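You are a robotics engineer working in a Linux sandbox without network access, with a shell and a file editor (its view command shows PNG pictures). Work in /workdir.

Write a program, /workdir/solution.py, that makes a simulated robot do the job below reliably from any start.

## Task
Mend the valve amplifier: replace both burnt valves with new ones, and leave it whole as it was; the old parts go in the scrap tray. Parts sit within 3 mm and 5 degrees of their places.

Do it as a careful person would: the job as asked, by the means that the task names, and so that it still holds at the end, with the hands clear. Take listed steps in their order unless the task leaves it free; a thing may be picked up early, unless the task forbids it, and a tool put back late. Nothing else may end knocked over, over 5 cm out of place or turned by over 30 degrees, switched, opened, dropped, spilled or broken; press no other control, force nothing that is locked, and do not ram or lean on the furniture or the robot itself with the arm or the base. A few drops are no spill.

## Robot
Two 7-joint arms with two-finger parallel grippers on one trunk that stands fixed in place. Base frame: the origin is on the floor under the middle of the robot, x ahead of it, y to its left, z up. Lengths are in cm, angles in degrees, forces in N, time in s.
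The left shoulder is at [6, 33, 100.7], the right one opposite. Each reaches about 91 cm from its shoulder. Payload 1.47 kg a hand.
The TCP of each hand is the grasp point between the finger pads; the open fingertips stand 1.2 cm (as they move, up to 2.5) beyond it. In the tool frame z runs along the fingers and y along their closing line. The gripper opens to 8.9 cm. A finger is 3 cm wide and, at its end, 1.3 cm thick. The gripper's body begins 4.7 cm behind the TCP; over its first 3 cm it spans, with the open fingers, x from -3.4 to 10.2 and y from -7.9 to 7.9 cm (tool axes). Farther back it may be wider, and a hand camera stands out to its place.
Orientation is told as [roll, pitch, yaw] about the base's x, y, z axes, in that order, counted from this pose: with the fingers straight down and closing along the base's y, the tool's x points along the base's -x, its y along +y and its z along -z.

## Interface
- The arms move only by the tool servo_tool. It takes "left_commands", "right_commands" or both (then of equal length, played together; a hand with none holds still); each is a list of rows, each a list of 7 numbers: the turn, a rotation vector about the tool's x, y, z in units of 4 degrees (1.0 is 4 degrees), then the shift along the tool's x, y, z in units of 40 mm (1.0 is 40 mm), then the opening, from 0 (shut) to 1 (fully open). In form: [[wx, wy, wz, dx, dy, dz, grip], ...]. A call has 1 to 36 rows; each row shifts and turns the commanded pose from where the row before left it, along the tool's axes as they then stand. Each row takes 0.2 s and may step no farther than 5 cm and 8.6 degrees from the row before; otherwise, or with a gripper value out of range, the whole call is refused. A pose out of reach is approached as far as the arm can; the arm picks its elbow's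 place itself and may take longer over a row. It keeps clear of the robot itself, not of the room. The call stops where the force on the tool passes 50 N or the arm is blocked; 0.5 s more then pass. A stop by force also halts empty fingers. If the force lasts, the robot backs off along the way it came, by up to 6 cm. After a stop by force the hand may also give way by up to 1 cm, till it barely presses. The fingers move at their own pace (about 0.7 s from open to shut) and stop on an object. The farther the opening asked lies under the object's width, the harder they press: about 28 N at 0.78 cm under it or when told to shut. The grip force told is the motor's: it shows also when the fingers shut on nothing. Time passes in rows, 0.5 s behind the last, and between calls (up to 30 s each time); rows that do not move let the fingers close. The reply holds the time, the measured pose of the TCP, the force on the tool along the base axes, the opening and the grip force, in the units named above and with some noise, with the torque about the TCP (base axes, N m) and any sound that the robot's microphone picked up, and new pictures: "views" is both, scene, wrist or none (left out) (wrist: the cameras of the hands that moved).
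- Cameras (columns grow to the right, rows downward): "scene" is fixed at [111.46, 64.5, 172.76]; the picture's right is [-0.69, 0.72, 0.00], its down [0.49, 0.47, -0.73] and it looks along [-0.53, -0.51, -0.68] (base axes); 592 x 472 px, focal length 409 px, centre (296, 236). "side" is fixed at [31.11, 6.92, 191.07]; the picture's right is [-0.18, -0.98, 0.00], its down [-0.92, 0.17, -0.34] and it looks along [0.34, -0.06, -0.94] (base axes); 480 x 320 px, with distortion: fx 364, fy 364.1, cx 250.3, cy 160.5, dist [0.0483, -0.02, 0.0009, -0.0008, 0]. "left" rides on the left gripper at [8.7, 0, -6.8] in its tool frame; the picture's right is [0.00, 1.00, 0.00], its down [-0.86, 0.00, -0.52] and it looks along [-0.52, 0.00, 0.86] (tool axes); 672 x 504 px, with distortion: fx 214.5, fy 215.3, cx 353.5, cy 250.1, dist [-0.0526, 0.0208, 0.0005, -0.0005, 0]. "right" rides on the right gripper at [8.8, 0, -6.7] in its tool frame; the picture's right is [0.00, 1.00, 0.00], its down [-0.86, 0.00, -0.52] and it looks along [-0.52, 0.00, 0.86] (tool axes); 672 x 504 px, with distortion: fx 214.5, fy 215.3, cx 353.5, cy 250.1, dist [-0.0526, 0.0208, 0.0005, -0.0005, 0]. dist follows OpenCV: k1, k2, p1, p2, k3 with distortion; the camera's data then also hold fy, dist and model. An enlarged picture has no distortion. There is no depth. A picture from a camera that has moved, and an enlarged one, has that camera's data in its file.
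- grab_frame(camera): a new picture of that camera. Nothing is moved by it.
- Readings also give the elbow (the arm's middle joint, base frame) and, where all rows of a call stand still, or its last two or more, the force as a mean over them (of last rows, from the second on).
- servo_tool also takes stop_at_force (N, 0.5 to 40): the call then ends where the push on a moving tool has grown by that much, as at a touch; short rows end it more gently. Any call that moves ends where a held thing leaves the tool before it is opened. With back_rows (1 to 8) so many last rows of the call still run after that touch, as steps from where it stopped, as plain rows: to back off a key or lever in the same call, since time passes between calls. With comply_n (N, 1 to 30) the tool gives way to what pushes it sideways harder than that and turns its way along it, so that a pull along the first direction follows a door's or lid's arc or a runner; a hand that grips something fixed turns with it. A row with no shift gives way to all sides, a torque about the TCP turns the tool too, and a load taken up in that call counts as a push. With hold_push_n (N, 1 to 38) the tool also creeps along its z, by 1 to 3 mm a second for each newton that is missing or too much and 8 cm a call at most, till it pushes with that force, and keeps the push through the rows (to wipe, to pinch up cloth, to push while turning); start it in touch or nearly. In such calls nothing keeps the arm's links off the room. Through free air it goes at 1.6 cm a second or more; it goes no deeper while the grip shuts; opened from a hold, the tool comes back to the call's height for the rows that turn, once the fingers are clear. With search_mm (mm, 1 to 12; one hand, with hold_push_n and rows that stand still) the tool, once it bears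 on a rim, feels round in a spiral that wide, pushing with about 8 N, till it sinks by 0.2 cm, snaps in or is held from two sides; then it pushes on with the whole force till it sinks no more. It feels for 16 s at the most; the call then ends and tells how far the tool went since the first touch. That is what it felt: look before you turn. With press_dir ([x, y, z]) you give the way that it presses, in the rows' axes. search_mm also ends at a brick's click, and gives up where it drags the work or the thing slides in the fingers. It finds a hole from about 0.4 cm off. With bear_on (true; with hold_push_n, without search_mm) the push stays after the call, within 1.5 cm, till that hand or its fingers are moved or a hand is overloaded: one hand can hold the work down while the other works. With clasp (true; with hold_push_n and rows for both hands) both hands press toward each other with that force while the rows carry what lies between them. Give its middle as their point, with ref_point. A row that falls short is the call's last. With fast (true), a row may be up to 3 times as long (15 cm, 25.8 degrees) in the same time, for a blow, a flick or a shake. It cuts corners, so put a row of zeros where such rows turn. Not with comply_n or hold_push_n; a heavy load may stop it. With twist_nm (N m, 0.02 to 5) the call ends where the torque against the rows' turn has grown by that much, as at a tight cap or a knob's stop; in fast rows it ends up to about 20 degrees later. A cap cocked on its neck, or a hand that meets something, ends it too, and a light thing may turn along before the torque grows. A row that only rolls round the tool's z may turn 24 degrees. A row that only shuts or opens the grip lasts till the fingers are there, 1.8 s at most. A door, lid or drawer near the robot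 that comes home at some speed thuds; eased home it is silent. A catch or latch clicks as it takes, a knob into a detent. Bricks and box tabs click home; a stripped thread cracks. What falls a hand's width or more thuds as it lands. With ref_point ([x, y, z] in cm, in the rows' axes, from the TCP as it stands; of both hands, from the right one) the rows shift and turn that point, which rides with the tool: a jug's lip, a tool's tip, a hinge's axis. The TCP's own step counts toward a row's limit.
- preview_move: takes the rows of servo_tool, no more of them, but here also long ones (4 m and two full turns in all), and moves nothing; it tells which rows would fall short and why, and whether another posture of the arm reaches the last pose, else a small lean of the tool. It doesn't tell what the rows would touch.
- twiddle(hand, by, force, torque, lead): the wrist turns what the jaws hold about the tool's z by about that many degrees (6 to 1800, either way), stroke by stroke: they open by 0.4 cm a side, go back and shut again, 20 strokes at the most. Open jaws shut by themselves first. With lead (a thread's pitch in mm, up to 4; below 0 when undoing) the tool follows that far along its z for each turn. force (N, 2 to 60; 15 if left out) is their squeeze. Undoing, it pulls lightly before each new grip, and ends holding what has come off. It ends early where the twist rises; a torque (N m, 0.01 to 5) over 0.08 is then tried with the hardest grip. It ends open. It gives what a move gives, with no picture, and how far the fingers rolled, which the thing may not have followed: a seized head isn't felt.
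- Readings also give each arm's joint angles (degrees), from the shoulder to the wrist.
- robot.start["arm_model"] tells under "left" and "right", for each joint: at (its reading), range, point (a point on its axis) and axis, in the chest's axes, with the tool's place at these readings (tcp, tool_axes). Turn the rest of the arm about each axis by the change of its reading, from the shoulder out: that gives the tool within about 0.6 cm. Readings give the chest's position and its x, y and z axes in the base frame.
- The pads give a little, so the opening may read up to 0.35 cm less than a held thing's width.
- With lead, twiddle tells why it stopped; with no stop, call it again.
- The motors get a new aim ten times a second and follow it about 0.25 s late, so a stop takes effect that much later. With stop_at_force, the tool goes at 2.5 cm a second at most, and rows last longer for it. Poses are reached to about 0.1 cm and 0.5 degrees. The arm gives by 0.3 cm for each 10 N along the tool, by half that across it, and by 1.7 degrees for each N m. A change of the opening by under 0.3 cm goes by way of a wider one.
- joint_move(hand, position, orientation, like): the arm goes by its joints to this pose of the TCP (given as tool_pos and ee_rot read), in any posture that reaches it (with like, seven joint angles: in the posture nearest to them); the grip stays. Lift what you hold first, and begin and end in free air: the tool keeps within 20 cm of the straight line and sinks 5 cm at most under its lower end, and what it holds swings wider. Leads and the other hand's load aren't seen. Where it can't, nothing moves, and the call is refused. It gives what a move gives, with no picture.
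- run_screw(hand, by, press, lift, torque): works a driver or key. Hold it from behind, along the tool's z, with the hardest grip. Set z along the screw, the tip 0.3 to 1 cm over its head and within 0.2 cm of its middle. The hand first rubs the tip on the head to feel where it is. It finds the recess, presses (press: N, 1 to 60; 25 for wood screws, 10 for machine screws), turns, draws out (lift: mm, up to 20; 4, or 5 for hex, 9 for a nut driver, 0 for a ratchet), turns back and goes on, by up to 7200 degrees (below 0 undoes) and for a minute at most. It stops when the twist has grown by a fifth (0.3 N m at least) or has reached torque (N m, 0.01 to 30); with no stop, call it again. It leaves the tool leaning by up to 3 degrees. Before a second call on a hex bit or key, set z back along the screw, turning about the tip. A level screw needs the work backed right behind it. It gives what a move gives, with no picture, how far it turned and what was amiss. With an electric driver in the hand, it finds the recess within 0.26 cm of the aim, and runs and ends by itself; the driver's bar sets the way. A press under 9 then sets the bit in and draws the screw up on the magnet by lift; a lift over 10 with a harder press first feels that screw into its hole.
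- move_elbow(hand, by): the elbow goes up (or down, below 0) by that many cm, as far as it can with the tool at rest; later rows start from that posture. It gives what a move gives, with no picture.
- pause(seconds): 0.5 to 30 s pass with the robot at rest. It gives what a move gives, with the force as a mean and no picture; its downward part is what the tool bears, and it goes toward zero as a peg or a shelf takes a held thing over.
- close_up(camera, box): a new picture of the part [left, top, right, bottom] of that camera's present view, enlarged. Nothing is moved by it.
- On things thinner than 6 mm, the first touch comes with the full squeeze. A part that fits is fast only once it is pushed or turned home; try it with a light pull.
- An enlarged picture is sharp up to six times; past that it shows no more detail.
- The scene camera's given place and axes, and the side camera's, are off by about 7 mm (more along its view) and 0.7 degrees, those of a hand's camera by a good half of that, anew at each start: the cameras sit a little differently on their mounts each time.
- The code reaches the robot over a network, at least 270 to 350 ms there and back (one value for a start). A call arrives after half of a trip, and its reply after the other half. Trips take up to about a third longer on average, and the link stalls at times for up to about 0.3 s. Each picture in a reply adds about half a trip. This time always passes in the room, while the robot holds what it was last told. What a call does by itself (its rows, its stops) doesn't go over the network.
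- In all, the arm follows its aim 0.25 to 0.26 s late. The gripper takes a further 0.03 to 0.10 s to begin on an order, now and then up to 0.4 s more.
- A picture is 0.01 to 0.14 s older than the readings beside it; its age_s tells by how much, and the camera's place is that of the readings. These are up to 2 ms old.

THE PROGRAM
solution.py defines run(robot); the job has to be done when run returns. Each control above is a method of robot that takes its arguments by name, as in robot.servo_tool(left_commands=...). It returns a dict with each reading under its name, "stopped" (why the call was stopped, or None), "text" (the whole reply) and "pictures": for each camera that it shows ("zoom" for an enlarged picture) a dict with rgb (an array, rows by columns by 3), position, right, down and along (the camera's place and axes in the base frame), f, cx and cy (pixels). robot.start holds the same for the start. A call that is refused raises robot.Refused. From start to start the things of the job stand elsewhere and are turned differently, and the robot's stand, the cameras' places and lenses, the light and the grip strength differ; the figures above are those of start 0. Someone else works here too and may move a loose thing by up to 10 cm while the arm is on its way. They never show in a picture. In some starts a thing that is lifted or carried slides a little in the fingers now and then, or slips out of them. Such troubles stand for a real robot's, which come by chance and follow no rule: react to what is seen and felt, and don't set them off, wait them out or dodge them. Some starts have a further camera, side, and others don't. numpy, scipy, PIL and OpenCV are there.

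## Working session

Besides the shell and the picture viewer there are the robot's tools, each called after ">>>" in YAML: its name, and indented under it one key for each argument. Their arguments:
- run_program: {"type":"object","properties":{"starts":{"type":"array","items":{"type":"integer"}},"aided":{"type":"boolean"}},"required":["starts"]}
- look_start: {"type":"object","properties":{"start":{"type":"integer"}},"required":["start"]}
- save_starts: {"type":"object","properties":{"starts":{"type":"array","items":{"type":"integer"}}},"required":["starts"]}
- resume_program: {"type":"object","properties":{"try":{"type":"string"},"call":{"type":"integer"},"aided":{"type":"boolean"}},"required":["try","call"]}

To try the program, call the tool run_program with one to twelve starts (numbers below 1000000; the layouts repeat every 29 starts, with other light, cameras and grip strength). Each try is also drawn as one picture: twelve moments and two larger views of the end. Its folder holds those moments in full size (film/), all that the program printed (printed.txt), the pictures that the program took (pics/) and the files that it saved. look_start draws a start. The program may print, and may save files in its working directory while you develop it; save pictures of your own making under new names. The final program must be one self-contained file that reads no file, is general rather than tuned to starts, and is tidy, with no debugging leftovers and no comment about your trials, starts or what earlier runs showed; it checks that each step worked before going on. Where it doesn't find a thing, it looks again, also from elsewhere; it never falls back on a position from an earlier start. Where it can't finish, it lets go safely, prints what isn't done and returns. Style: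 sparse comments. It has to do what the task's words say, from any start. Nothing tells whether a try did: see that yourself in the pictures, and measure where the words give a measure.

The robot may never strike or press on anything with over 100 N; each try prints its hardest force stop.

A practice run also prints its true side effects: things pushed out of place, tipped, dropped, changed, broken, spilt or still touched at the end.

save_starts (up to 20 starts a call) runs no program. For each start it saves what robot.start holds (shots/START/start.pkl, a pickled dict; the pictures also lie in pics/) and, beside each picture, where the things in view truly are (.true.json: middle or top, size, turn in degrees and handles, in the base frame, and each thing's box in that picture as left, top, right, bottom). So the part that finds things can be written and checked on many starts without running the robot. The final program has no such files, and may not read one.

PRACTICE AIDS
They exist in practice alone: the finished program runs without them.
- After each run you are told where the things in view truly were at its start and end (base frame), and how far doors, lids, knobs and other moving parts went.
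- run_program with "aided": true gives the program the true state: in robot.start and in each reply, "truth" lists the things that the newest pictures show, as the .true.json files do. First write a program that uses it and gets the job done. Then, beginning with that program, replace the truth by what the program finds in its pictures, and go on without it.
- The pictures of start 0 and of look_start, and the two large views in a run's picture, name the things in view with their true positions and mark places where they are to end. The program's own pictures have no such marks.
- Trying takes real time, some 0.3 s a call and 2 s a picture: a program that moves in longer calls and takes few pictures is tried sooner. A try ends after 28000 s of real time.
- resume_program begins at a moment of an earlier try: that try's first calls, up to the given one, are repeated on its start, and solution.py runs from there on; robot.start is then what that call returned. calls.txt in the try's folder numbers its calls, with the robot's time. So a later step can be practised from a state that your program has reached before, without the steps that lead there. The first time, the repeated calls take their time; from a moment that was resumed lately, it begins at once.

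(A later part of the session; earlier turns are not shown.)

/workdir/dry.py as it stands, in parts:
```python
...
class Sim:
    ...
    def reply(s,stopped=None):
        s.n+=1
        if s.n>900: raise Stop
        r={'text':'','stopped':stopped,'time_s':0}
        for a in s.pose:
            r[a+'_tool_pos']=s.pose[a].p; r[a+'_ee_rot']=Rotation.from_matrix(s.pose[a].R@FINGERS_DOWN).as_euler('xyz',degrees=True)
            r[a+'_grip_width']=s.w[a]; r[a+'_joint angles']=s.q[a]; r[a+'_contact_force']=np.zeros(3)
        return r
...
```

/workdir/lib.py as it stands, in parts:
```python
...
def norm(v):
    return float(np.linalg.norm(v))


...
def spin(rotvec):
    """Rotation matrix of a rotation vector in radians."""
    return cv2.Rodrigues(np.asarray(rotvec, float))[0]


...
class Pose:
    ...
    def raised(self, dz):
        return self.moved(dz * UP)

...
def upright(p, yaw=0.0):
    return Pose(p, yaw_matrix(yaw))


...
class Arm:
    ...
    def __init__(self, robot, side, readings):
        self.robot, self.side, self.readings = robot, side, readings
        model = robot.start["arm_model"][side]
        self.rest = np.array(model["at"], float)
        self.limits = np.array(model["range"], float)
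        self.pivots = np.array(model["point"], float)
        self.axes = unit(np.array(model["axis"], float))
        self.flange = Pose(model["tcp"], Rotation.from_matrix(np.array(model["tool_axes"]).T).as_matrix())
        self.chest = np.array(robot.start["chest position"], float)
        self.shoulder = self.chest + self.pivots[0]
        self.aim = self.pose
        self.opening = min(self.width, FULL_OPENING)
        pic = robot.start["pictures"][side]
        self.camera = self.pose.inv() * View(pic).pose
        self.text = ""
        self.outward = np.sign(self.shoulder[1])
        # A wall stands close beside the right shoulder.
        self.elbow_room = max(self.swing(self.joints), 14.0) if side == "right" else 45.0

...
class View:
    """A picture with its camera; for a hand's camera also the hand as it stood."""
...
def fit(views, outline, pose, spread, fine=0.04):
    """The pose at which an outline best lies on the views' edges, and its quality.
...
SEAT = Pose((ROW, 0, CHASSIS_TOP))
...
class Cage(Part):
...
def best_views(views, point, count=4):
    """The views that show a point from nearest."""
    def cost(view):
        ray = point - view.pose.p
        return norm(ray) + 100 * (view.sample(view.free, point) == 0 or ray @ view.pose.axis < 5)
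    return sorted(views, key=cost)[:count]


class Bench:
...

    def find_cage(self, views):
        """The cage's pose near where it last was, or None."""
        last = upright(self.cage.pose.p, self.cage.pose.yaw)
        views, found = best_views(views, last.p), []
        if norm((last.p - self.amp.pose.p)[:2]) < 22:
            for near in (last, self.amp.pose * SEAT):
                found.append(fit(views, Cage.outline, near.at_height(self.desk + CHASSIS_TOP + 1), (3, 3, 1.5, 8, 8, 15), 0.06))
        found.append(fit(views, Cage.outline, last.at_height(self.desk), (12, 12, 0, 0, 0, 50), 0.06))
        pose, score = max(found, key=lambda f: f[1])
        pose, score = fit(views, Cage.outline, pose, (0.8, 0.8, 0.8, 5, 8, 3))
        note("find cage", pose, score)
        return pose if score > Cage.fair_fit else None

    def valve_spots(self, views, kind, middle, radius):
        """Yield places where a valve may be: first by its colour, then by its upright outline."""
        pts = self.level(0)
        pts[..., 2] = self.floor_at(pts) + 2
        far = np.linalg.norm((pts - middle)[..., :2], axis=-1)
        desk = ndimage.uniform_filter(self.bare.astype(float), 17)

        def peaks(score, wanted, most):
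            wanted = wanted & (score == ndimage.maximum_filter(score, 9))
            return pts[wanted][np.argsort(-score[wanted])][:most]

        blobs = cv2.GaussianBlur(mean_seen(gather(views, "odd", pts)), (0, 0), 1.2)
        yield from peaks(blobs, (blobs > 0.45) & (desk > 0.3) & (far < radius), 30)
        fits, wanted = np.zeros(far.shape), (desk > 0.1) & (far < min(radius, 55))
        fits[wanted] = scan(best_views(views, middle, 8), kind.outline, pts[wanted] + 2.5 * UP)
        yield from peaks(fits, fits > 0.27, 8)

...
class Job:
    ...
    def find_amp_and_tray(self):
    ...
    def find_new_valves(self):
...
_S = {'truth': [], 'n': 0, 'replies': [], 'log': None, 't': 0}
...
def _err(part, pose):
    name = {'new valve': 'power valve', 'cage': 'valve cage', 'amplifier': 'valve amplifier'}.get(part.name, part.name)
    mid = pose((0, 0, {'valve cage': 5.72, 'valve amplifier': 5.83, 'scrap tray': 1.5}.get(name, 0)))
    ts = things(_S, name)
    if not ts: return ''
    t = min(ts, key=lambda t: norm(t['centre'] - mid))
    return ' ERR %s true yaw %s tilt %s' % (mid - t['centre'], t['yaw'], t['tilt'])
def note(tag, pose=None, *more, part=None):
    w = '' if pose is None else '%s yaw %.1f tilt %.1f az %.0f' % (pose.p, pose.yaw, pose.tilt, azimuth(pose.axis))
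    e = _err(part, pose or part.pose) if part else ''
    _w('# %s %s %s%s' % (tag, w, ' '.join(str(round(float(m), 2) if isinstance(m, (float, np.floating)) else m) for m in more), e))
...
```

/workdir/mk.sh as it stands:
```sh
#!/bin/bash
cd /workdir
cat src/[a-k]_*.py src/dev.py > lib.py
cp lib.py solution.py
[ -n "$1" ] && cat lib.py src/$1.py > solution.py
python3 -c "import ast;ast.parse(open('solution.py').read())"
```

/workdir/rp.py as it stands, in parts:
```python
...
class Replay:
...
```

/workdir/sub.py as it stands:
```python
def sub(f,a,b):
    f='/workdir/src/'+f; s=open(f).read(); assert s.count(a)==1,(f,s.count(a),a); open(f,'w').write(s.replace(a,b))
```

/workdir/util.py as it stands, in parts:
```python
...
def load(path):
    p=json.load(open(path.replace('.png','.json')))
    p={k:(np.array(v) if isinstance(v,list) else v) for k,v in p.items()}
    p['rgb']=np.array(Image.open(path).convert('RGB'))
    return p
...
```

>>> run_program:
  starts: [1,2,4,5,8,9,11,13]
  aided: true

```text
start 1: the program ran to its end; ended at 246 s after 132 calls; force stops 0; side effects: power valve on the floor; valve cage on the floor; picture: runs/025_start1/film.png
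truly, at the start (base frame, cm): valve cage middle [56.6, -12.0, 86.2], turned -90.0 degrees; small valve middle [56.6, -3.9, 83.0], turned -90.0 degrees; small valve middle [56.6, -8.6, 83.0], turned -90.0 degrees; power valve middle [47.1, 15.3, 79.5], turned -102.0 degrees; power valve middle [60.2, 11.0, 79.5], turned 161.0 degrees; burnt valve middle [56.6, -14.0, 83.9], turned -90.0 degrees; burnt valve middle [56.6, -19.5, 83.9], turned -90.0 degrees; scrap tray top [58.0, -36.5, 75.4], turned -90.0 degrees; valve amplifier treble knob middle [51.5, -18.2, 77.6], turned to 150.0 degrees (shut 0.0, open 300.0); valve amplifier bass knob middle [51.5, -14.1, 77.6], turned to 150.0 degrees (shut 0.0, open 300.0); valve amplifier gain knob middle [51.5, -9.9, 77.6], turned to 150.0 degrees (shut 0.0, open 300.0); valve amplifier middle [59.8, -12.0, 80.8], turned -90.0 degrees; scrap tray middle [58.0, -36.5, 76.5], turned -90.0 degrees; valve holder middle [54.0, 13.0, 76.3], turned -90.0 degrees
truly, at the end (base frame, cm): valve cage middle [22.3, 20.9, 3.4], turned -54.0 degrees; small valve middle [56.4, -3.9, 83.0], turned -90.0 degrees; small valve middle [56.6, -8.6, 83.0], turned -90.0 degrees; power valve middle [37.3, 21.8, 1.6], turned 51.0 degrees; power valve middle [64.6, 3.8, 76.6], turned -104.0 degrees; burnt valve middle [56.6, -14.0, 83.9], turned -90.0 degrees; burnt valve middle [56.6, -19.5, 83.9], turned -90.0 degrees; scrap tray top [58.0, -36.5, 75.4], turned -90.0 degrees; valve holder middle [54.0, 13.0, 76.3], turned -90.0 degrees; channel four fader middle [80.6, 56.0, 79.6], slid to -0.0 (shut 0.0, open 5.6); headphones middle [87.5, 33.0, 79.0], turned -90.0 degrees; main fader middle [84.4, 52.0, 80.9], slid to 4.0 (shut 0.0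, open 5.6); straight instrument plug middle [74.0, 18.3, 75.6], turned 0.0 degrees; channel three fader middle [83.3, 60.0, 80.5], slid to 2.8 (shut 0.0, open 5.6); channel two fader middle [80.6, 64.0, 79.6], slid to -0.0 (shut 0.0, open 5.6); channel three pan knob middle [89.7, 60.0, 82.8], turned to 140.0 degrees (shut 0.0, open 300.0)
truly, parts that move: valve amplifier treble knob turns from 0 (shut) to 300 (open) degrees: 150 at the start, 150 to 150 on the way, 150 at the end; valve amplifier bass knob turns from 0 (shut) to 300 (open) degrees: 150 at the start, 150 to 150 on the way, 150 at the end; valve amplifier gain knob turns from 0 (shut) to 300 (open) degrees: 150 at the start, 150 to 150 on the way, 150 at the end; channel four fader slides from 0 (shut) to 56 (open) mm: -0 at the start, -0 to -0 on the way, -0 at the end; main fader slides from 0 (shut) to 56 (open) mm: 40 at the start, 40 to 40 on the way, 40 at the end; channel three fader slides from 0 (shut) to 56 (open) mm: 28 at the start, 28 to 28 on the way, 28 at the end; channel two fader slides from 0 (shut) to 56 (open) mm: -0 at the start, -0 to -0 on the way, -0 at the end; channel one fader slides from 0 (shut) to 56 (open) mm: 4 at the start, 4 to 4 on the way, 4 at the end
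taking the cage off: the cage slipped out of the fingers
taking the cage off: the cage is not where it was
taking the cage off: the cage was not found

start 2: the program ran to its end; ended at 201 s after 113 calls; force stops 0; side effects: none; picture: runs/025_start2/film.png
truly, at the start (base frame, cm): valve cage middle [56.6, -7.0, 86.2], turned -90.0 degrees; small valve middle [56.6, 1.1, 83.0], turned -90.0 degrees; small valve middle [56.6, -3.6, 83.0], turned -90.0 degrees; power valve middle [53.6, 29.9, 79.5], turned -26.0 degrees; power valve middle [59.6, 25.1, 79.5], turned -66.0 degrees; burnt valve middle [56.6, -9.0, 83.9], turned -90.0 degrees; burnt valve middle [56.6, -14.5, 83.9], turned -90.0 degrees; scrap tray top [58.0, -31.5, 75.4], turned -90.0 degrees; valve amplifier treble knob middle [51.5, -13.2, 77.6], turned to 150.0 degrees (shut 0.0, open 300.0); valve amplifier bass knob middle [51.5, -9.1, 77.6], turned to 150.0 degrees (shut 0.0, open 300.0); valve holder middle [54.0, 18.0, 76.3], turned -90.0 degrees; valve amplifier gain knob middle [51.5, -4.9, 77.6], turned to 150.0 degrees (shut 0.0, open 300.0); valve amplifier middle [59.8, -7.0, 80.8], turned -90.0 degrees; scrap tray middle [58.0, -31.5, 76.5], turned -90.0 degrees
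truly, at the end (base frame, cm): valve cage middle [56.7, 1.2, 88.1], turned -92.0 degrees; small valve middle [56.6, 1.1, 83.0], turned -90.0 degrees; small valve middle [56.6, -3.6, 83.0], turned -90.0 degrees; power valve middle [53.6, 29.9, 79.5], turned -26.0 degrees; power valve middle [59.6, 25.1, 79.5], turned -66.0 degrees; burnt valve middle [56.6, -9.0, 83.9], turned -90.0 degrees; burnt valve middle [56.6, -14.5, 83.9], turned -90.0 degrees; scrap tray top [58.0, -31.5, 75.4], turned -90.0 degrees; channel four fader middle [80.6, 61.0, 79.6], slid to -0.0 (shut 0.0, open 5.6); main fader middle [84.4, 57.0, 80.9], slid to 4.0 (shut 0.0, open 5.6); valve holder middle [54.0, 18.0, 76.3], turned -90.0 degrees; headphones middle [87.5, 38.0, 79.0], turned -90.0 degrees; straight instrument plug middle [74.0, 23.3, 75.6], turned 0.0 degrees; channel three fader middle [83.3, 65.0, 80.5], slid to 2.8 (shut 0.0, open 5.6); channel two fader middle [80.6, 69.0, 79.6], slid to -0.0 (shut 0.0, open 5.6); channel one fader middle [81.0, 73.0, 79.7], slid to 0.4 (shut 0.0, open 5.6)
truly, parts that move: valve amplifier treble knob turns from 0 (shut) to 300 (open) degrees: 150 at the start, 150 to 150 on the way, 150 at the end; valve amplifier bass knob turns from 0 (shut) to 300 (open) degrees: 150 at the start, 150 to 150 on the way, 150 at the end; valve amplifier gain knob turns from 0 (shut) to 300 (open) degrees: 150 at the start, 150 to 150 on the way, 150 at the end; channel four fader slides from 0 (shut) to 56 (open) mm: -0 at the start, -0 to -0 on the way, -0 at the end; main fader slides from 0 (shut) to 56 (open) mm: 40 at the start, 40 to 40 on the way, 40 at the end; channel three fader slides from 0 (shut) to 56 (open) mm: 28 at the start, 28 to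 28 on the way, 28 at the end; channel two fader slides from 0 (shut) to 56 (open) mm: -0 at the start, -0 to -0 on the way, -0 at the end; channel one fader slides from 0 (shut) to 56 (open) mm: 4 at the start, 4 to 4 on the way, 4 at the end
taking the cage off: the cage slipped out of the fingers
taking the cage off: the cage is not where it was
taking the cage off: the cage was not found

start 4: the program ran to its end; ended at 199 s after 119 calls; force stops 0; side effects: none; picture: runs/025_start4/film.png
truly, at the start (base frame, cm): valve cage middle [56.6, -2.0, 86.2], turned -90.0 degrees; small valve middle [56.6, 6.1, 83.0], turned -90.0 degrees; small valve middle [56.6, 1.4, 83.0], turned -90.0 degrees; power valve middle [66.2, 30.1, 79.5], turned -147.0 degrees; power valve middle [47.0, 2.8, 79.5], turned -26.0 degrees; burnt valve middle [56.6, -4.0, 83.9], turned -90.0 degrees; burnt valve middle [56.6, -9.5, 83.9], turned -90.0 degrees; scrap tray top [58.0, -26.5, 75.4], turned -90.0 degrees; valve amplifier treble knob middle [51.5, -8.2, 77.6], turned to 150.0 degrees (shut 0.0, open 300.0); valve amplifier gain knob middle [51.5, 0.1, 77.6], turned to 150.0 degrees (shut 0.0, open 300.0); valve holder middle [60.6, 22.3, 76.3], turned -101.0 degrees; valve amplifier bass knob middle [51.5, -4.1, 77.6], turned to 150.0 degrees (shut 0.0, open 300.0); scrap tray middle [58.0, -26.5, 76.5], turned -90.0 degrees; valve amplifier middle [59.8, -2.0, 80.8], turned -90.0 degrees; straight instrument plug middle [74.0, 28.3, 75.6], turned 0.0 degrees
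truly, at the end (base frame, cm): valve cage middle [55.9, 6.2, 88.1], turned -94.0 degrees; small valve middle [56.6, 6.1, 83.0], turned -90.0 degrees; small valve middle [56.6, 1.4, 83.0], turned -90.0 degrees; power valve middle [66.2, 30.1, 79.5], turned -147.0 degrees; power valve middle [47.0, 2.8, 79.5], turned -26.0 degrees; burnt valve middle [56.6, -4.0, 83.9], turned -90.0 degrees; burnt valve middle [56.6, -9.5, 83.9], turned -90.0 degrees; scrap tray top [58.0, -26.5, 75.4], turned -90.0 degrees; channel four fader middle [80.6, 66.0, 79.6], slid to -0.0 (shut 0.0, open 5.6); main fader middle [84.4, 62.0, 80.9], slid to 4.0 (shut 0.0, open 5.6); headphones middle [87.5, 43.0, 79.0], turned -90.0 degrees; valve holder middle [60.6, 22.3, 76.3], turned -101.0 degrees; straight instrument plug middle [74.0, 28.3, 75.6], turned 0.0 degrees; channel three fader middle [83.3, 70.0, 80.5], slid to 2.8 (shut 0.0, open 5.6); channel two fader middle [80.6, 74.0, 79.6], slid to -0.0 (shut 0.0, open 5.6); channel one fader middle [81.0, 78.0, 79.7], slid to 0.4 (shut 0.0, open 5.6)
truly, parts that move: valve amplifier treble knob turns from 0 (shut) to 300 (open) degrees: 150 at the start, 150 to 150 on the way, 150 at the end; valve amplifier gain knob turns from 0 (shut) to 300 (open) degrees: 150 at the start, 150 to 150 on the way, 150 at the end; valve amplifier bass knob turns from 0 (shut) to 300 (open) degrees: 150 at the start, 150 to 150 on the way, 150 at the end; channel four fader slides from 0 (shut) to 56 (open) mm: -0 at the start, -0 to -0 on the way, -0 at the end; channel two fader slides from 0 (shut) to 56 (open) mm: -0 at the start, -0 to -0 on the way, -0 at the end; channel one fader slides from 0 (shut) to 56 (open) mm: 4 at the start, 4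 to 4 on the way, 4 at the end; main fader slides from 0 (shut) to 56 (open) mm: 40 at the start, 40 to 40 on the way, 40 at the end; channel three fader slides from 0 (shut) to 56 (open) mm: 28 at the start, 28 to 28 on the way, 28 at the end
taking the cage off: the cage slipped out of the fingers
taking the cage off: the cage is not where it was
taking the cage off: the cage was not found

start 5: the program ran to its end; ended at 235 s after 127 calls; force stops 0; side effects: none; picture: runs/025_start5/film.png
truly, at the start (base frame, cm): valve cage middle [51.6, -2.0, 86.2], turned -90.0 degrees; small valve middle [51.6, 6.1, 83.0], turned -90.0 degrees; small valve middle [51.6, 1.4, 83.0], turned -90.0 degrees; power valve middle [55.1, 31.6, 79.5], turned 144.0 degrees; power valve middle [43.8, 9.9, 79.5], turned 64.0 degrees; burnt valve middle [51.6, -4.0, 83.9], turned -90.0 degrees; burnt valve middle [51.6, -9.5, 83.9], turned -90.0 degrees; scrap tray top [53.0, -26.5, 75.4], turned -90.0 degrees; valve amplifier treble knob middle [46.5, -8.2, 77.6], turned to 150.0 degrees (shut 0.0, open 300.0); valve amplifier bass knob middle [46.5, -4.1, 77.6], turned to 150.0 degrees (shut 0.0, open 300.0); valve holder middle [49.0, 23.0, 76.3], turned -90.0 degrees; valve amplifier gain knob middle [46.5, 0.1, 77.6], turned to 150.0 degrees (shut 0.0, open 300.0); scrap tray middle [53.0, -26.5, 76.5], turned -90.0 degrees; valve amplifier middle [54.8, -2.0, 80.8], turned -90.0 degrees
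truly, at the end (base frame, cm): valve cage middle [51.6, 6.2, 88.1], turned -90.0 degrees; small valve middle [51.6, 6.1, 83.0], turned -90.0 degrees; small valve middle [51.6, 1.4, 83.0], turned -90.0 degrees; power valve middle [55.1, 31.6, 79.5], turned 144.0 degrees; power valve middle [43.8, 9.9, 79.5], turned 64.0 degrees; burnt valve middle [51.6, -4.0, 83.9], turned -90.0 degrees; burnt valve middle [51.6, -9.5, 83.9], turned -90.0 degrees; scrap tray top [53.0, -26.5, 75.4], turned -90.0 degrees; channel four fader middle [75.6, 66.0, 79.6], slid to -0.0 (shut 0.0, open 5.6); valve holder middle [49.0, 23.0, 76.3], turned -90.0 degrees; main fader middle [79.4, 62.0, 80.9], slid to 4.0 (shut 0.0, open 5.6); headphones middle [82.5, 43.0, 79.0], turned -90.0 degrees; straight instrument plug middle [69.0, 28.3, 75.6], turned 0.0 degrees; channel three fader middle [78.3, 70.0, 80.5], slid to 2.8 (shut 0.0, open 5.6); channel two fader middle [75.6, 74.0, 79.6], slid to -0.0 (shut 0.0, open 5.6); channel four pan knob middle [84.7, 66.0, 82.8], turned to 179.0 degrees (shut 0.0, open 300.0)
truly, parts that move: valve amplifier treble knob turns from 0 (shut) to 300 (open) degrees: 150 at the start, 150 to 150 on the way, 150 at the end; valve amplifier bass knob turns from 0 (shut) to 300 (open) degrees: 150 at the start, 150 to 150 on the way, 150 at the end; valve amplifier gain knob turns from 0 (shut) to 300 (open) degrees: 150 at the start, 150 to 150 on the way, 150 at the end; channel four fader slides from 0 (shut) to 56 (open) mm: -0 at the start, -0 to -0 on the way, -0 at the end; main fader slides from 0 (shut) to 56 (open) mm: 40 at the start, 40 to 40 on the way, 40 at the end; channel three fader slides from 0 (shut) to 56 (open) mm: 28 at the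 start, 28 to 28 on the way, 28 at the end; channel two fader slides from 0 (shut) to 56 (open) mm: -0 at the start, -0 to -0 on the way, -0 at the end; channel one fader slides from 0 (shut) to 56 (open) mm: 4 at the start, 4 to 4 on the way, 4 at the end
taking the cage off: the cage slipped out of the fingers
taking the cage off: the cage was not found
taking the cage off: the cage was not found

start 8: the program ran to its end; ended at 235 s after 127 calls; force stops 0; side effects: power valve on the floor; valve cage on the floor; picture: runs/025_start8/film.png
truly, at the start (base frame, cm): valve cage middle [51.6, -2.0, 86.2], turned -90.0 degrees; small valve middle [51.6, 6.1, 83.0], turned -90.0 degrees; small valve middle [51.6, 1.4, 83.0], turned -90.0 degrees; power valve middle [42.0, 17.0, 79.5], turned 67.0 degrees; power valve middle [56.4, 21.6, 79.5], turned -134.0 degrees; burnt valve middle [51.6, -4.0, 83.9], turned -90.0 degrees; burnt valve middle [51.6, -9.5, 83.9], turned -90.0 degrees; scrap tray top [53.0, -26.5, 75.4], turned -90.0 degrees; valve holder middle [50.2, 26.6, 76.3], turned -80.0 degrees; valve amplifier treble knob middle [46.5, -8.2, 77.6], turned to 150.0 degrees (shut 0.0, open 300.0); valve amplifier bass knob middle [46.5, -4.1, 77.6], turned to 150.0 degrees (shut 0.0, open 300.0); valve amplifier gain knob middle [46.5, 0.1, 77.6], turned to 150.0 degrees (shut 0.0, open 300.0); valve amplifier middle [54.8, -2.0, 80.8], turned -90.0 degrees; scrap tray middle [53.0, -26.5, 76.5], turned -90.0 degrees; straight instrument plug middle [69.0, 28.3, 75.6], turned 0.0 degrees
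truly, at the end (base frame, cm): valve cage middle [2.3, 45.8, 3.4], turned 94.0 degrees; small valve middle [51.6, 6.1, 83.0], turned -90.0 degrees; small valve middle [51.6, 1.4, 83.0], turned -90.0 degrees; power valve middle [-14.3, 40.2, 1.6], turned 144.0 degrees; power valve middle [61.7, 15.0, 76.6], turned -61.0 degrees; burnt valve middle [51.6, -4.0, 83.9], turned -90.0 degrees; burnt valve middle [51.6, -9.5, 83.9], turned -90.0 degrees; scrap tray top [53.0, -26.5, 75.4], turned -90.0 degrees; valve holder middle [50.5, 26.7, 76.3], turned -78.0 degrees; channel four fader middle [75.6, 66.0, 79.6], slid to -0.0 (shut 0.0, open 5.6); main fader middle [79.4, 62.0, 80.9], slid to 4.0 (shut 0.0, open 5.6); headphones middle [82.5, 43.0, 79.0], turned -90.0 degrees; straight instrument plug middle [69.0, 28.3, 75.6], turned 0.0 degrees; channel three fader middle [78.3, 70.0, 80.5], slid to 2.8 (shut 0.0, open 5.6); channel two fader middle [75.6, 74.0, 79.6], slid to -0.0 (shut 0.0, open 5.6); channel one fader middle [76.0, 78.0, 79.7], slid to 0.4 (shut 0.0, open 5.6)
truly, parts that move: valve amplifier treble knob turns from 0 (shut) to 300 (open) degrees: 150 at the start, 150 to 150 on the way, 150 at the end; valve amplifier bass knob turns from 0 (shut) to 300 (open) degrees: 150 at the start, 150 to 150 on the way, 150 at the end; valve amplifier gain knob turns from 0 (shut) to 300 (open) degrees: 150 at the start, 150 to 150 on the way, 150 at the end; channel four fader slides from 0 (shut) to 56 (open) mm: -0 at the start, -0 to -0 on the way, -0 at the end; channel three fader slides from 0 (shut) to 56 (open) mm: 28 at the start, 28 to 28 on the way, 28 at the end; channel two fader slides from 0 (shut) to 56 (open) mm: -0 at the start, -0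 to -0 on the way, -0 at the end; channel one fader slides from 0 (shut) to 56 (open) mm: 4 at the start, 4 to 4 on the way, 4 at the end; main fader slides from 0 (shut) to 56 (open) mm: 40 at the start, 40 to 40 on the way, 40 at the end
taking the cage off: the cage slipped out of the fingers
taking the cage off: the cage was not found
taking the cage off: the cage was not found

start 9: the program ran to its end; ended at 247 s after 130 calls; force stops 0; side effects: none; picture: runs/025_start9/film.png
truly, at the start (base frame, cm): valve cage middle [46.6, -7.0, 86.2], turned -90.0 degrees; small valve middle [46.6, 1.1, 83.0], turned -90.0 degrees; small valve middle [46.6, -3.6, 83.0], turned -90.0 degrees; power valve middle [37.6, 23.3, 79.5], turned -43.0 degrees; power valve middle [39.0, 29.0, 79.5], turned -23.0 degrees; burnt valve middle [46.6, -9.0, 83.9], turned -90.0 degrees; burnt valve middle [46.6, -14.5, 83.9], turned -90.0 degrees; scrap tray top [48.0, -31.5, 75.4], turned -90.0 degrees; valve holder middle [44.0, 18.0, 76.3], turned -90.0 degrees; valve amplifier gain knob middle [41.5, -4.9, 77.6], turned to 150.0 degrees (shut 0.0, open 300.0); valve amplifier middle [49.8, -7.0, 80.8], turned -90.0 degrees; valve amplifier bass knob middle [41.5, -9.1, 77.6], turned to 150.0 degrees (shut 0.0, open 300.0); valve amplifier treble knob middle [41.5, -13.2, 77.6], turned to 150.0 degrees (shut 0.0, open 300.0); scrap tray middle [48.0, -31.5, 76.5], turned -90.0 degrees; straight instrument plug middle [64.0, 23.3, 75.6], turned 0.0 degrees
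truly, at the end (base frame, cm): valve cage middle [64.6, 3.2, 78.7], turned -96.0 degrees; small valve middle [46.6, 1.1, 83.0], turned -90.0 degrees; small valve middle [46.6, -3.6, 83.0], turned -90.0 degrees; power valve middle [37.6, 23.3, 79.5], turned -43.0 degrees; power valve middle [39.0, 29.0, 79.5], turned -23.0 degrees; burnt valve middle [46.6, -9.0, 83.9], turned -90.0 degrees; burnt valve middle [46.6, -14.5, 83.9], turned -90.0 degrees; scrap tray top [48.0, -31.5, 75.4], turned -90.0 degrees; instrument cord middle [72.5, -7.6, 75.3]; valve amplifier middle [49.8, -7.0, 80.8], turned -90.0 degrees; straight instrument plug middle [64.0, 23.3, 75.6], turned -1.0 degrees; straight instrument plug middle [80.5, 19.3, 75.6], turned 0.0 degrees; valve amplifier gain knob middle [41.5, -4.9, 77.6], turned to 150.0 degrees (shut 0.0, open 300.0); valve holder middle [44.0, 18.0, 76.3], turned -90.0 degrees; valve amplifier bass knob middle [41.5, -9.1, 77.6], turned to 150.0 degrees (shut 0.0, open 300.0); amplifier power button middle [92.0, 11.0, 97.9], slid to -0.0 (shut 0.0, open 0.2)
truly, parts that move: valve amplifier gain knob turns from 0 (shut) to 300 (open) degrees: 150 at the start, 150 to 150 on the way, 150 at the end; valve amplifier bass knob turns from 0 (shut) to 300 (open) degrees: 150 at the start, 150 to 150 on the way, 150 at the end; valve amplifier treble knob turns from 0 (shut) to 300 (open) degrees: 150 at the start, 150 to 150 on the way, 150 at the end; channel four fader slides from 0 (shut) to 56 (open) mm: -0 at the start, -0 to -0 on the way, -0 at the end; main fader slides from 0 (shut) to 56 (open) mm: 40 at the start, 40 to 40 on the way, 40 at the end; channel three fader slides from 0 (shut) to 56 (open) mm: 28 at the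 start, 28 to 28 on the way, 28 at the end; channel two fader slides from 0 (shut) to 56 (open) mm: -0 at the start, -0 to -0 on the way, -0 at the end; channel one fader slides from 0 (shut) to 56 (open) mm: 4 at the start, 4 to 4 on the way, 4 at the end
taking the cage off: the cage slipped out of the fingers
putting the cage back: the cage is not where it was
putting the cage back: the fingers missed the cage
putting the cage back: the fingers missed the cage

start 11: the program ran to its end; ended at 224 s after 128 calls; force stops 0; side effects: none; picture: runs/025_start11/film.png
truly, at the start (base frame, cm): valve cage middle [56.6, -2.0, 86.2], turned -90.0 degrees; small valve middle [56.6, 6.1, 83.0], turned -90.0 degrees; small valve middle [56.6, 1.4, 83.0], turned -90.0 degrees; power valve middle [47.1, 21.9, 79.5], turned -45.0 degrees; power valve middle [60.8, 25.5, 79.5], turned 120.0 degrees; burnt valve middle [56.6, -4.0, 83.9], turned -90.0 degrees; burnt valve middle [56.6, -9.5, 83.9], turned -90.0 degrees; scrap tray top [58.0, -26.5, 75.4], turned -90.0 degrees; valve amplifier treble knob middle [51.5, -8.2, 77.6], turned to 150.0 degrees (shut 0.0, open 300.0); valve holder middle [52.4, 21.1, 76.3], turned -95.0 degrees; valve amplifier bass knob middle [51.5, -4.1, 77.6], turned to 150.0 degrees (shut 0.0, open 300.0); valve amplifier gain knob middle [51.5, 0.1, 77.6], turned to 150.0 degrees (shut 0.0, open 300.0); valve amplifier middle [59.8, -2.0, 80.8], turned -90.0 degrees; scrap tray middle [58.0, -26.5, 76.5], turned -90.0 degrees
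truly, at the end (base frame, cm): valve cage middle [65.2, 23.3, 79.9], turned -97.0 degrees; small valve middle [56.6, 6.0, 83.0], turned -90.0 degrees; small valve middle [56.6, 1.4, 83.0], turned -90.0 degrees; power valve middle [47.1, 21.9, 79.5], turned -45.0 degrees; power valve middle [71.9, 19.8, 76.6], turned 72.0 degrees; burnt valve middle [56.6, -4.0, 83.9], turned -90.0 degrees; burnt valve middle [56.6, -9.5, 83.9], turned -90.0 degrees; scrap tray top [58.0, -26.5, 75.4], turned -90.0 degrees; valve holder middle [52.4, 21.1, 76.3], turned -95.0 degrees; straight instrument plug middle [79.2, 27.5, 75.6], turned -11.0 degrees; headphones middle [87.5, 43.0, 79.0], turned -90.0 degrees; straight instrument plug middle [90.5, 24.3, 75.6], turned 0.0 degrees; valve amplifier middle [59.8, -2.0, 80.8], turned -90.0 degrees; valve amplifier gain knob middle [51.5, 0.1, 77.6], turned to 150.0 degrees (shut 0.0, open 300.0); amplifier volume knob middle [101.6, 28.9, 97.9], turned to 0.0 degrees (shut 0.0, open 300.0); amplifier bass knob middle [101.6, 25.0, 97.9], turned to 150.0 degrees (shut 0.0, open 300.0)
truly, parts that move: valve amplifier treble knob turns from 0 (shut) to 300 (open) degrees: 150 at the start, 150 to 150 on the way, 150 at the end; valve amplifier bass knob turns from 0 (shut) to 300 (open) degrees: 150 at the start, 150 to 150 on the way, 150 at the end; valve amplifier gain knob turns from 0 (shut) to 300 (open) degrees: 150 at the start, 150 to 150 on the way, 150 at the end; channel four fader slides from 0 (shut) to 56 (open) mm: -0 at the start, -0 to -0 on the way, -0 at the end; main fader slides from 0 (shut) to 56 (open) mm: 40 at the start, 40 to 40 on the way, 40 at the end; channel three fader slides from 0 (shut) to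 56 (open) mm: 28 at the start, 28 to 28 on the way, 28 at the end; channel two fader slides from 0 (shut) to 56 (open) mm: -0 at the start, -0 to -0 on the way, -0 at the end; channel one fader slides from 0 (shut) to 56 (open) mm: 4 at the start, 4 to 4 on the way, 4 at the end
taking the cage off: the cage slipped out of the fingers
taking the cage off: the fingers missed the cage
putting the cage back: the fingers missed the cage
putting the cage back: the cage can't be grasped where it is
putting the cage back: the cage can't be grasped where it is

start 13: the program ran to its end; ended at 318 s after 182 calls; force stops 0; side effects: none; picture: runs/025_start13/film.png
truly, at the start (base frame, cm): valve cage middle [61.6, -2.0, 86.2], turned -90.0 degrees; small valve middle [61.6, 6.1, 83.0], turned -90.0 degrees; small valve middle [61.6, 1.4, 83.0], turned -90.0 degrees; power valve middle [57.0, 32.6, 79.5], turned 90.0 degrees; power valve middle [68.0, 15.0, 79.5], turned -110.0 degrees; burnt valve middle [61.6, -4.0, 83.9], turned -90.0 degrees; burnt valve middle [61.6, -9.5, 83.9], turned -90.0 degrees; scrap tray top [63.0, -26.5, 75.4], turned -90.0 degrees; valve holder middle [61.0, 20.7, 76.3], turned -69.0 degrees; valve amplifier gain knob middle [56.5, 0.1, 77.6], turned to 150.0 degrees (shut 0.0, open 300.0); valve amplifier bass knob middle [56.5, -4.1, 77.6], turned to 150.0 degrees (shut 0.0, open 300.0); valve amplifier middle [64.8, -2.0, 80.8], turned -90.0 degrees; valve amplifier treble knob middle [56.5, -8.2, 77.6], turned to 150.0 degrees (shut 0.0, open 300.0)
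truly, at the end (base frame, cm): valve cage middle [84.0, 7.6, 78.5], turned -105.0 degrees; small valve middle [61.6, 6.1, 83.0], turned -90.0 degrees; small valve middle [61.6, 1.3, 83.0], turned -90.0 degrees; power valve middle [57.0, 32.6, 79.5], turned 90.0 degrees; power valve middle [73.7, 16.5, 76.6], turned -118.0 degrees; burnt valve middle [61.6, -4.0, 83.9], turned -90.0 degrees; burnt valve middle [61.6, -9.5, 83.9], turned -90.0 degrees; scrap tray top [63.0, -26.5, 75.4], turned -90.0 degrees; channel four fader middle [85.6, 66.0, 79.6], slid to -0.0 (shut 0.0, open 5.6); main fader middle [89.4, 62.0, 80.9], slid to 4.0 (shut 0.0, open 5.6); headphones middle [92.5, 43.0, 79.0], turned -90.0 degrees; straight instrument plug middle [79.0, 28.3, 75.6], turned 0.0 degrees; valve holder middle [61.0, 20.7, 76.3], turned -69.0 degrees; channel three fader middle [88.3, 70.0, 80.5], slid to 2.8 (shut 0.0, open 5.6); channel two fader middle [85.6, 74.0, 79.6], slid to -0.0 (shut 0.0, open 5.6); channel one fader middle [86.0, 78.0, 79.7], slid to 0.4 (shut 0.0, open 5.6)
truly, parts that move: valve amplifier gain knob turns from 0 (shut) to 300 (open) degrees: 150 at the start, 150 to 150 on the way, 150 at the end; valve amplifier bass knob turns from 0 (shut) to 300 (open) degrees: 150 at the start, 150 to 150 on the way, 150 at the end; valve amplifier treble knob turns from 0 (shut) to 300 (open) degrees: 150 at the start, 150 to 150 on the way, 150 at the end; channel four fader slides from 0 (shut) to 56 (open) mm: -0 at the start, -0 to -0 on the way, -0 at the end; main fader slides from 0 (shut) to 56 (open) mm: 40 at the start, 40 to 40 on the way, 40 at the end; channel three fader slides from 0 (shut) to 56 (open) mm: 28 at the start, 28 to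 28 on the way, 28 at the end; channel two fader slides from 0 (shut) to 56 (open) mm: -0 at the start, -0 to -0 on the way, -0 at the end; channel one fader slides from 0 (shut) to 56 (open) mm: 4 at the start, 4 to 4 on the way, 4 at the end
taking the cage off: the cage slipped out of the fingers
putting the cage back: the cage slipped out of the fingers
putting the cage back: the cage was not found
putting the cage back: the cage was not found
```

```bash
cd /workdir && for f in runs/025_*; do echo $f; grep -e DROP -e LANDED -e 'find cage' -e 'locate cage' $f/log.txt | sed -n '3,8p' | sed -e 's/  */ /g' -e 's/true yaw/ty/' | cut -c1-150; done; ls runs/025_start2/film | tr '\n' ' '
```

```text
runs/025_start1
# DROP cage [59.32 4.49 90.39] yaw -0.1 tilt 0.8 az -90 [-0.44 16.52 15.26]
# find cage [59.43 -9.06 79.64] yaw -2.7 tilt 12.0 az 40 0.28
# find cage [ 56.31 -10.28 80.08] yaw -2.2 tilt 9.3 az -83 0.31
# LANDED [([-37.5, 32.9, -71.7], -54.0, 90)] ERR [ 34.12 -32.1 82.32] ty -54.0 tilt 90
# locate cage [55.21 -9.94 80.15] yaw 0.0 tilt 9.3 az -83 0.22 ERR [ 33.02 -31.75 82.4 ] ty -54.0 tilt 90
# find cage [ 57.69 -10.01 82.6 ] yaw 2.2 tilt 3.6 az 119 0.19
runs/025_start11
# DROP cage [56.75 21.46 88.9 ] yaw -0.1 tilt 1.5 az -89 [-3.02 23.46 13.88]
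# find cage [62.99 23.15 74.7 ] yaw -5.5 tilt 5.1 az 99 0.43
# LANDED [([5.4, 25.3, 4.9], -97.0, 102)] ERR [-2.29 0.35 0.5 ] ty -97.0 tilt 102
# locate cage [62.92 23.05 74.71] yaw -6.2 tilt 5.1 az 99 0.46 ERR [-2.36 0.25 0.51] ty -97.0 tilt 102
# locate cage [62.94 23.06 74.71] yaw -6.4 tilt 5.1 az 99 0.55 ERR [-2.34 0.26 0.51] ty -97.0 tilt 102
# find cage [64.45 23.79 75.39] yaw -6.7 tilt 3.5 az -9 0.43
runs/025_start13
# DROP cage [61.55 -0.04 90.93] yaw -0.0 tilt 0.1 az -92 [-3.22 1.97 15.94]
# find cage [61.62 -2.06 80.39] yaw -0.1 tilt 0.4 az -126 0.59
# LANDED [([-3.2, -0.1, 11.2], -90.0, 0)] ERR [ 0. 0.01 -0.09] ty -90.0 tilt 0
# locate cage [61.6 -2.04 80.39] yaw -0.2 tilt 0.4 az -126 0.7 ERR [-0.02 0.03 -0.09] ty -90.0 tilt 0
# locate cage [61.61 -2.02 80.39] yaw -0.0 tilt 0.4 az -126 0.71 ERR [-0.01 0.04 -0.09] ty -90.0 tilt 0
# locate cage [60.99 60.06 74.99] yaw -0.1 tilt 0.0 az -88 0.71 ERR [-0.01 -0.04 0.01] ty -90.0 tilt 0
runs/025_start2
# DROP cage [57.37 -1.2 91.06] yaw -0.1 tilt 0.3 az -90 [-2.41 5.8 16.08]
# find cage [56.75 0.2 79.84] yaw -6.9 tilt 13.9 az 131 0.33
# LANDED [([-3.1, 8.2, 13.1], -91.0, 23)] ERR [-0.84 0.04 -2.71] ty -91.0 tilt 23
# locate cage [56.78 -0.67 80.01] yaw -2.9 tilt 13.9 az 131 0.32 ERR [-0.82 -0.83 -2.54] ty -91.0 tilt 23
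# find cage [58.07 -2.84 82.12] yaw -8.2 tilt 7.1 az 15 0.29
# find cage [58.09 -2.88 82.1 ] yaw -8.2 tilt 7.1 az 18 0.29
runs/025_start4
# DROP cage [56.66 9.8 91.06] yaw -0.0 tilt 0.8 az -87 [-3.13 11.77 16.08]
# find cage [55.62 1.23 82.33] yaw 5.5 tilt 12.7 az 34 0.37
# LANDED [([-3.9, 8.2, 13.1], -94.0, 23)] ERR [ 0.77 -4.27 -0.19] ty -94.0 tilt 23
# locate cage [55.78 2.56 82.13] yaw -2.2 tilt 12.7 az 34 0.28 ERR [ 0.93 -2.94 -0.39] ty -94.0 tilt 23
# find cage [58.72 -0.25 81.8 ] yaw -1.6 tilt 2.2 az 161 0.25
# find cage [57.76 -0.21 81.77] yaw -1.9 tilt 6.9 az 4 0.22
runs/025_start5
# DROP cage [51.51 5.6 91.12] yaw 0.1 tilt 0.6 az -89 [-3.28 7.63 16.15]
# find cage [51.39 7.41 80.07] yaw -9.2 tilt 6.0 az -168 0.26
# find cage [49.96 7.71 80.31] yaw -1.3 tilt 4.1 az -90 0.22
# LANDED [([-3.2, 8.2, 13.1], -90.0, 23)] lost
# find cage [51.74 7.4 80.17] yaw -8.9 tilt 7.7 az -173 0.26
# find cage [50.8 7.47 79.87] yaw -8.7 tilt 2.1 az -171 0.25
runs/025_start8
# DROP cage [54.49 19.53 89.5 ] yaw -0.1 tilt 1.5 az -88 [-0.3 21.53 14.39]
# find cage [48.38 28.29 75.1 ] yaw 0.1 tilt 5.9 az -4 0.17
# find cage [54.66 29.66 74.92] yaw 12.1 tilt 0.5 az 162 0.17
# LANDED [([-52.5, 47.8, -71.7], 94.0, 90)] lost
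# find cage [49.1 27.52 75.73] yaw 13.1 tilt 2.6 az 46 0.2
# find cage [48.74 27.55 74.57] yaw 1.3 tilt 7.6 az 168 0.26
runs/025_start9
# DROP cage [48.68 6.48 90.77] yaw -0.1 tilt 1.0 az -88 [-1.1 13.47 15.85]
# find cage [61.4 4.15 75.22] yaw -7.5 tilt 5.0 az 13 0.41
# LANDED [([14.6, 10.2, 3.9], -97.0, 121)] ERR [-2.52 1.05 2.12] ty -97.0 tilt 121
# locate cage [62.86 4.03 75.1 ] yaw -6.9 tilt 5.0 az 13 0.39 ERR [-1.06 0.94 2. ] ty -97.0 tilt 121
# find cage [66.02 2.86 74.12] yaw -6.1 tilt 4.0 az 153 0.45
# LANDED [([14.6, 10.2, 3.9], -97.0, 121)] ERR [ 1.27 -0.16 1.03] ty -97.0 tilt 121
00_0s.png 01_10s.png 02_33s.png 03_48s.png 04_62s.png 05_91s.png 06_108s.png 07_122s.png 08_137s.png 09_156s.png 10_185s.png 11_201s.png 
```

View /workdir/runs/025_start11/film.png

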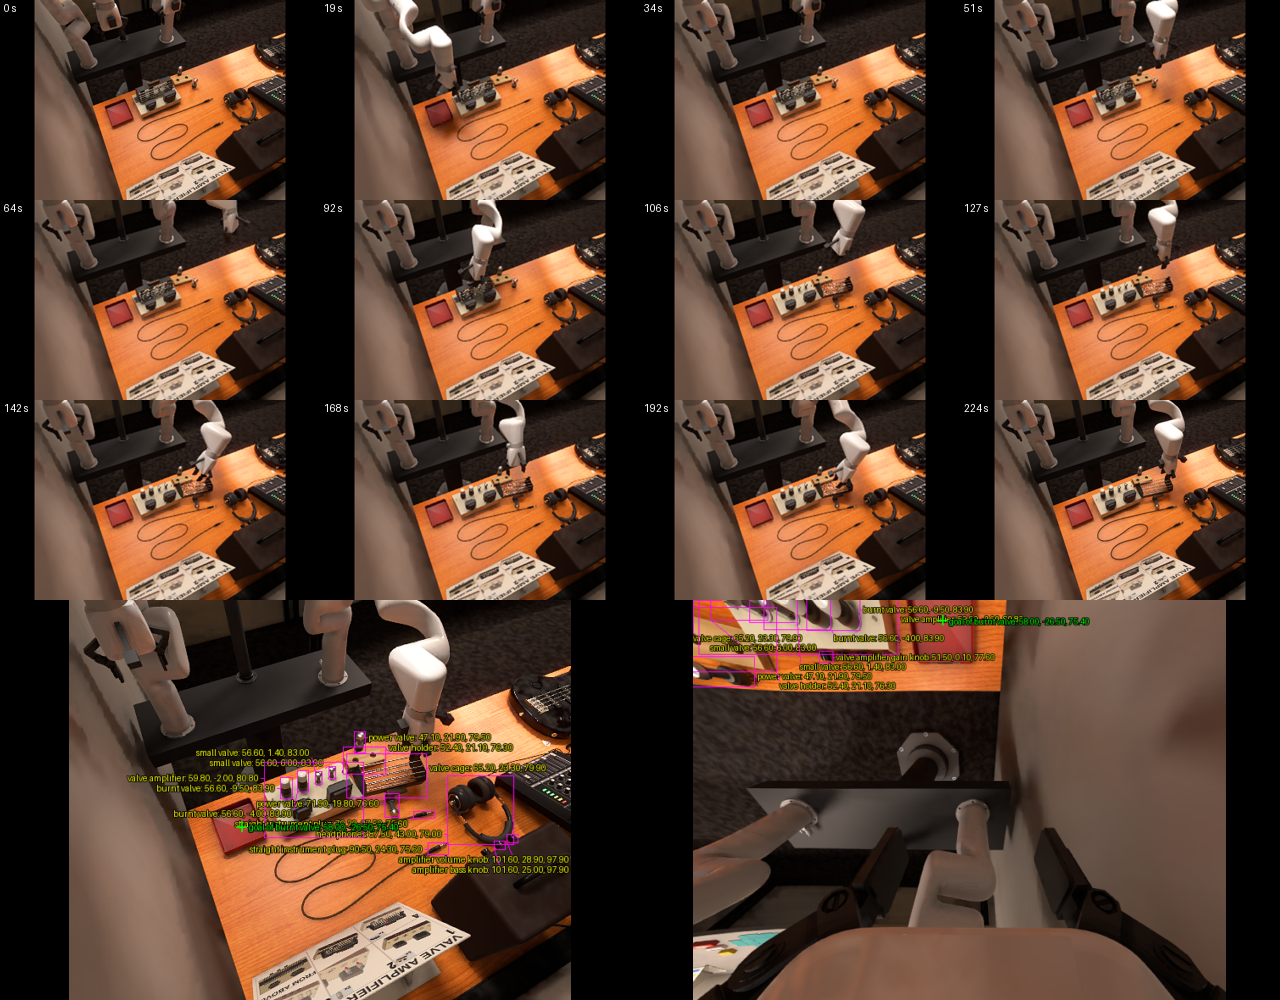

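```bash
cd /workdir && cat > aft.py <<'EOF'
"""Views taken after the first survey of a run, with the bench as the present code finds it (cached)."""
import lib,rp,pickle,os,copy,sys,time
from lib import *
lib._S['path']='/tmp/aft%d.log'%os.getpid()
def after(run):
    rb=rp.Replay(run); job=Job(rb); c='cap/aft_'+os.path.basename(run)+'.pkl'; b=job.bench
    if os.path.exists(c): job.bench,job.left.camera,job.right.camera,rb.k=pickle.load(open(c,'rb')); job.left.bench=job.right.bench=job.bench
    else:
        job.find_amp_and_tray(); job.find_new_valves(); pickle.dump((job.bench,job.left.camera,job.right.camera,rb.k),open(c,'wb'))
    out=[]
    for i in sorted(rb.file):
        n,k,r=rb.replies[i]
        if i<rb.k: continue
        h=job.left if k['camera']=='left' else job.right
        h.readings.update({a:x for a,x in rb.replies[i-1][2].items() if a.startswith(('left_','right_'))}); r=rb.reply(i); h.readings.update({a:x for a,x in r.items() if a.startswith(('left_','right_'))})
        out.append((i+1,n,View(list(r['pictures'].values())[0],h),r.get('truth',[])))
    return job,out
def drops(run):
    L=open(run+'/log.txt').read().split('\n'); res=[]
    for k,l in enumerate(L):
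        if l.startswith('# DROP'):
            p=np.array(l[l.index('[')+1:l.index(']')].split(),float); n=int(next(x for x in L[k:] if x[:4].strip().isdigit()).split()[0]); res.append((n,p,l.split()[2]))
    return res
EOF
python3 - <<'EOF'
import sys; sys.path.insert(0,'/workdir')
from sub import sub
a=open('/workdir/src/g_bench.py').read()
i=a.index('    def find_cage('); j=a.index('    def valve_spots(')
a=a[:i]+'''    def find_cage(self, views):
        """The cage's pose near where it last was, on the desk or caught on the amplifier; or None."""
        last, seat = upright((*self.cage.pose.p[:2], self.desk), self.cage.pose.yaw), self.amp.pose * SEAT
        guesses = [(last, (12, 12, 0, 0, 0, 50)), (last.raised(1.2), (5, 8, 1.5, 9, 15, 20))]
        if norm((last.p - seat.p)[:2]) < 32:
            over_edge = [seat * Pose((0, 13.5, 0), spin((-np.radians(pitch), 0, 0))) for pitch in (22, 34, 10)]
            guesses = [(seat.raised(1), (3, 3, 1.5, 8, 8, 15))] + guesses + [
                (edge * Pose((0, y, 1)), (2.5, 4.5, 2, 7, 10, 10)) for edge in over_edge for y in (-7, 1, 9)]
        views, found = best_views(views, last.p), []
        for guess, spread in guesses:
            pose, _ = fit(views, Cage.outline, guess, spread, 0.08)
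            found.append(fit(views, Cage.outline, pose, (0.8, 0.8, 0.8, 5, 8, 3)))
            note("find cage", *found[-1])
            if found[-1][1] > Cage.sure_fit:
                break
        pose, score = max(found, key=lambda f: f[1])
        return pose if score > 0.5 else None

'''+a[j:]
open('/workdir/src/g_bench.py','w').write(a)
EOF
./mk.sh; cat > tc.py <<'EOF'
from aft import *
for run in sys.argv[1:]:
    job,V=after(run); b=job.bench
    for n,p,what in drops(run):
        vs=[v for v in V if v[0]>n and v[1]=='grab_frame'][:3]; T=[t for v in vs for t in v[3] if t['name']=='valve cage']
        b.cage.pose=Pose(p); sc=[]; lib.note=lambda tag,P,s: sc.append(round(s,2)); t=time.time()
        P=b.find_cage([v[2] for v in vs])
        print(run[-7:],'dy %.1f'%(p-b.amp.pose.p)[1],'true',T and ((T[0]['centre']-b.amp.pose.p).round(1),T[0]['tilt']),P and ((P((0,0,5.72))-T[0]['centre']).round(2),round(P.tilt)),sc,'%.0fs'%(time.time()-t),flush=True)
EOF
(python3 tc.py runs/025_start{2,4,5,1} > /tmp/d1.txt 2>&1 & python3 tc.py runs/025_start{9,11,13,8} > /tmp/d2.txt 2>&1; wait); sed 's/array//g' /tmp/d1.txt /tmp/d2.txt | cut -c1-220
```

```text
_start2 dy 5.8 true (([-3.1,  8.2, 13.1]), 23) (([ 0.07, -0.06, -0.08]), 23) [0.21, 0.19, 0.3, 0.56, 0.26, 0.3, 0.38, 0.23, 0.26, 0.49, 0.22, 0.3] 16s
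Traceback (most recent call last):
  File "/workdir/tc.py", line 3, in <module>
    job,V=after(run); b=job.bench
          ~~~~~^^^^^
  File "/workdir/aft.py", line 9, in after
    job.find_amp_and_tray(); job.find_new_valves(); pickle.dump((job.bench,job.left.camera,job.right.camera,rb.k),open(c,'wb'))
    ~~~~~~~~~~~~~~~~~~~~~^^
  File "/workdir/lib.py", line 1417, in find_amp_and_tray
    note("desk", None, bench.desk, len(its_views), hand.camera.p)
    ~~~~^^^^^^^^^^^^^^^^^^^^^^^^^^^^^^^^^^^^^^^^^^^^^^^^^^^^^^^^^
TypeError: <lambda>() takes 3 positional arguments but 5 were given
_start9 dy 13.5 true (([14.6, 10.2,  3.9]), 121) None [0.26, 0.4, 0.25, 0.25, 0.2, 0.2, 0.2, 0.16, 0.14, 0.23, 0.37, 0.23] 17s
Traceback (most recent call last):
  File "/workdir/tc.py", line 3, in <module>
    job,V=after(run); b=job.bench
          ~~~~~^^^^^
  File "/workdir/aft.py", line 9, in after
    job.find_amp_and_tray(); job.find_new_valves(); pickle.dump((job.bench,job.left.camera,job.right.camera,rb.k),open(c,'wb'))
    ~~~~~~~~~~~~~~~~~~~~~^^
  File "/workdir/lib.py", line 1417, in find_amp_and_tray
    note("desk", None, bench.desk, len(its_views), hand.camera.p)
    ~~~~^^^^^^^^^^^^^^^^^^^^^^^^^^^^^^^^^^^^^^^^^^^^^^^^^^^^^^^^^
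TypeError: <lambda>() takes 3 positional arguments but 5 were given
```

```bash
cd /workdir && sed -i 's/lambda tag,P,s: sc.append(round(s,2))/lambda tag,P=None,s=0,*a,**k: tag=="find cage" and sc.append(round(s,2))/' tc.py && (python3 tc.py runs/025_start{4,5,1} > /tmp/d1.txt 2>&1 & python3 tc.py runs/025_start{11,13,8} > /tmp/d2.txt 2>&1; wait); sed 's/array//g' /tmp/d1.txt /tmp/d2.txt | cut -c1-220; cat > sh.py <<'EOF'
from aft import *
import util
from PIL import Image
ims=[]
for run in sys.argv[1:]:
    job,V=after(run); n,p,_=drops(run)[-1]
    ims+=[v[2].rgb[:400,60:620] for v in V if v[0]>n and v[1]=='grab_frame'][:3]
Image.fromarray(np.vstack([np.hstack(ims[k:k+3]) for k in range(0,len(ims),3)])).resize((1260,300*len(sys.argv[1:]))).save('v/m1.png')
EOF
python3 sh.py runs/025_start{4,9}
```

```text
_start4 dy 11.8 true (([-3.9,  8.2, 13.1]), 23) (([ 0.05,  0.03, -0.05]), 23) [0.25, 0.28, 0.26, 0.54, 0.2, 0.22, 0.42, 0.26, 0.22, 0.4, 0.19, 0.25] 20s
_start5 dy 7.6 true (([-3.2,  8.2, 13.1]), 23) (([ 0.03, -0.02, -0.03]), 23) [0.28, 0.22, 0.33, 0.58, 0.22, 0.27, 0.45, 0.22, 0.25, 0.47, 0.19, 0.24] 20s
_start1 dy 16.5 true (([-37.5,  32.9, -71.7]), 90) None [0.28, 0.25, 0.23, 0.21, 0.21, 0.2, 0.18, 0.19, 0.15, 0.18, 0.18, 0.24] 21s
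start11 dy 23.5 true (([ 5.4, 25.3,  4.9]), 102) None [0.2, 0.43, 0.43, 0.25, 0.26, 0.2, 0.24, 0.26, 0.29, 0.28, 0.25, 0.25] 19s
start13 dy 2.0 true (([-3.2, -0.1, 11.2]), 0) (([-0.02,  0.01, -0.09]), 0) [0.59, 0.25, 0.27, 0.23, 0.3, 0.3, 0.16, 0.13, 0.11, 0.24, 0.29, 0.32] 19s
start13 dy 15.7 true (([19.2,  9.6,  3.5]), 97) None [0.18, 0.23, 0.22, 0.19, 0.24, 0.22, 0.15, 0.13, 0.13, 0.2, 0.24, 0.23] 23s
_start8 dy 21.5 true (([-52.5,  47.8, -71.7]), 90) None [0.26, 0.21, 0.22, 0.19, 0.16, 0.18, 0.22, 0.19, 0.21, 0.23, 0.24, 0.26] 20s
```

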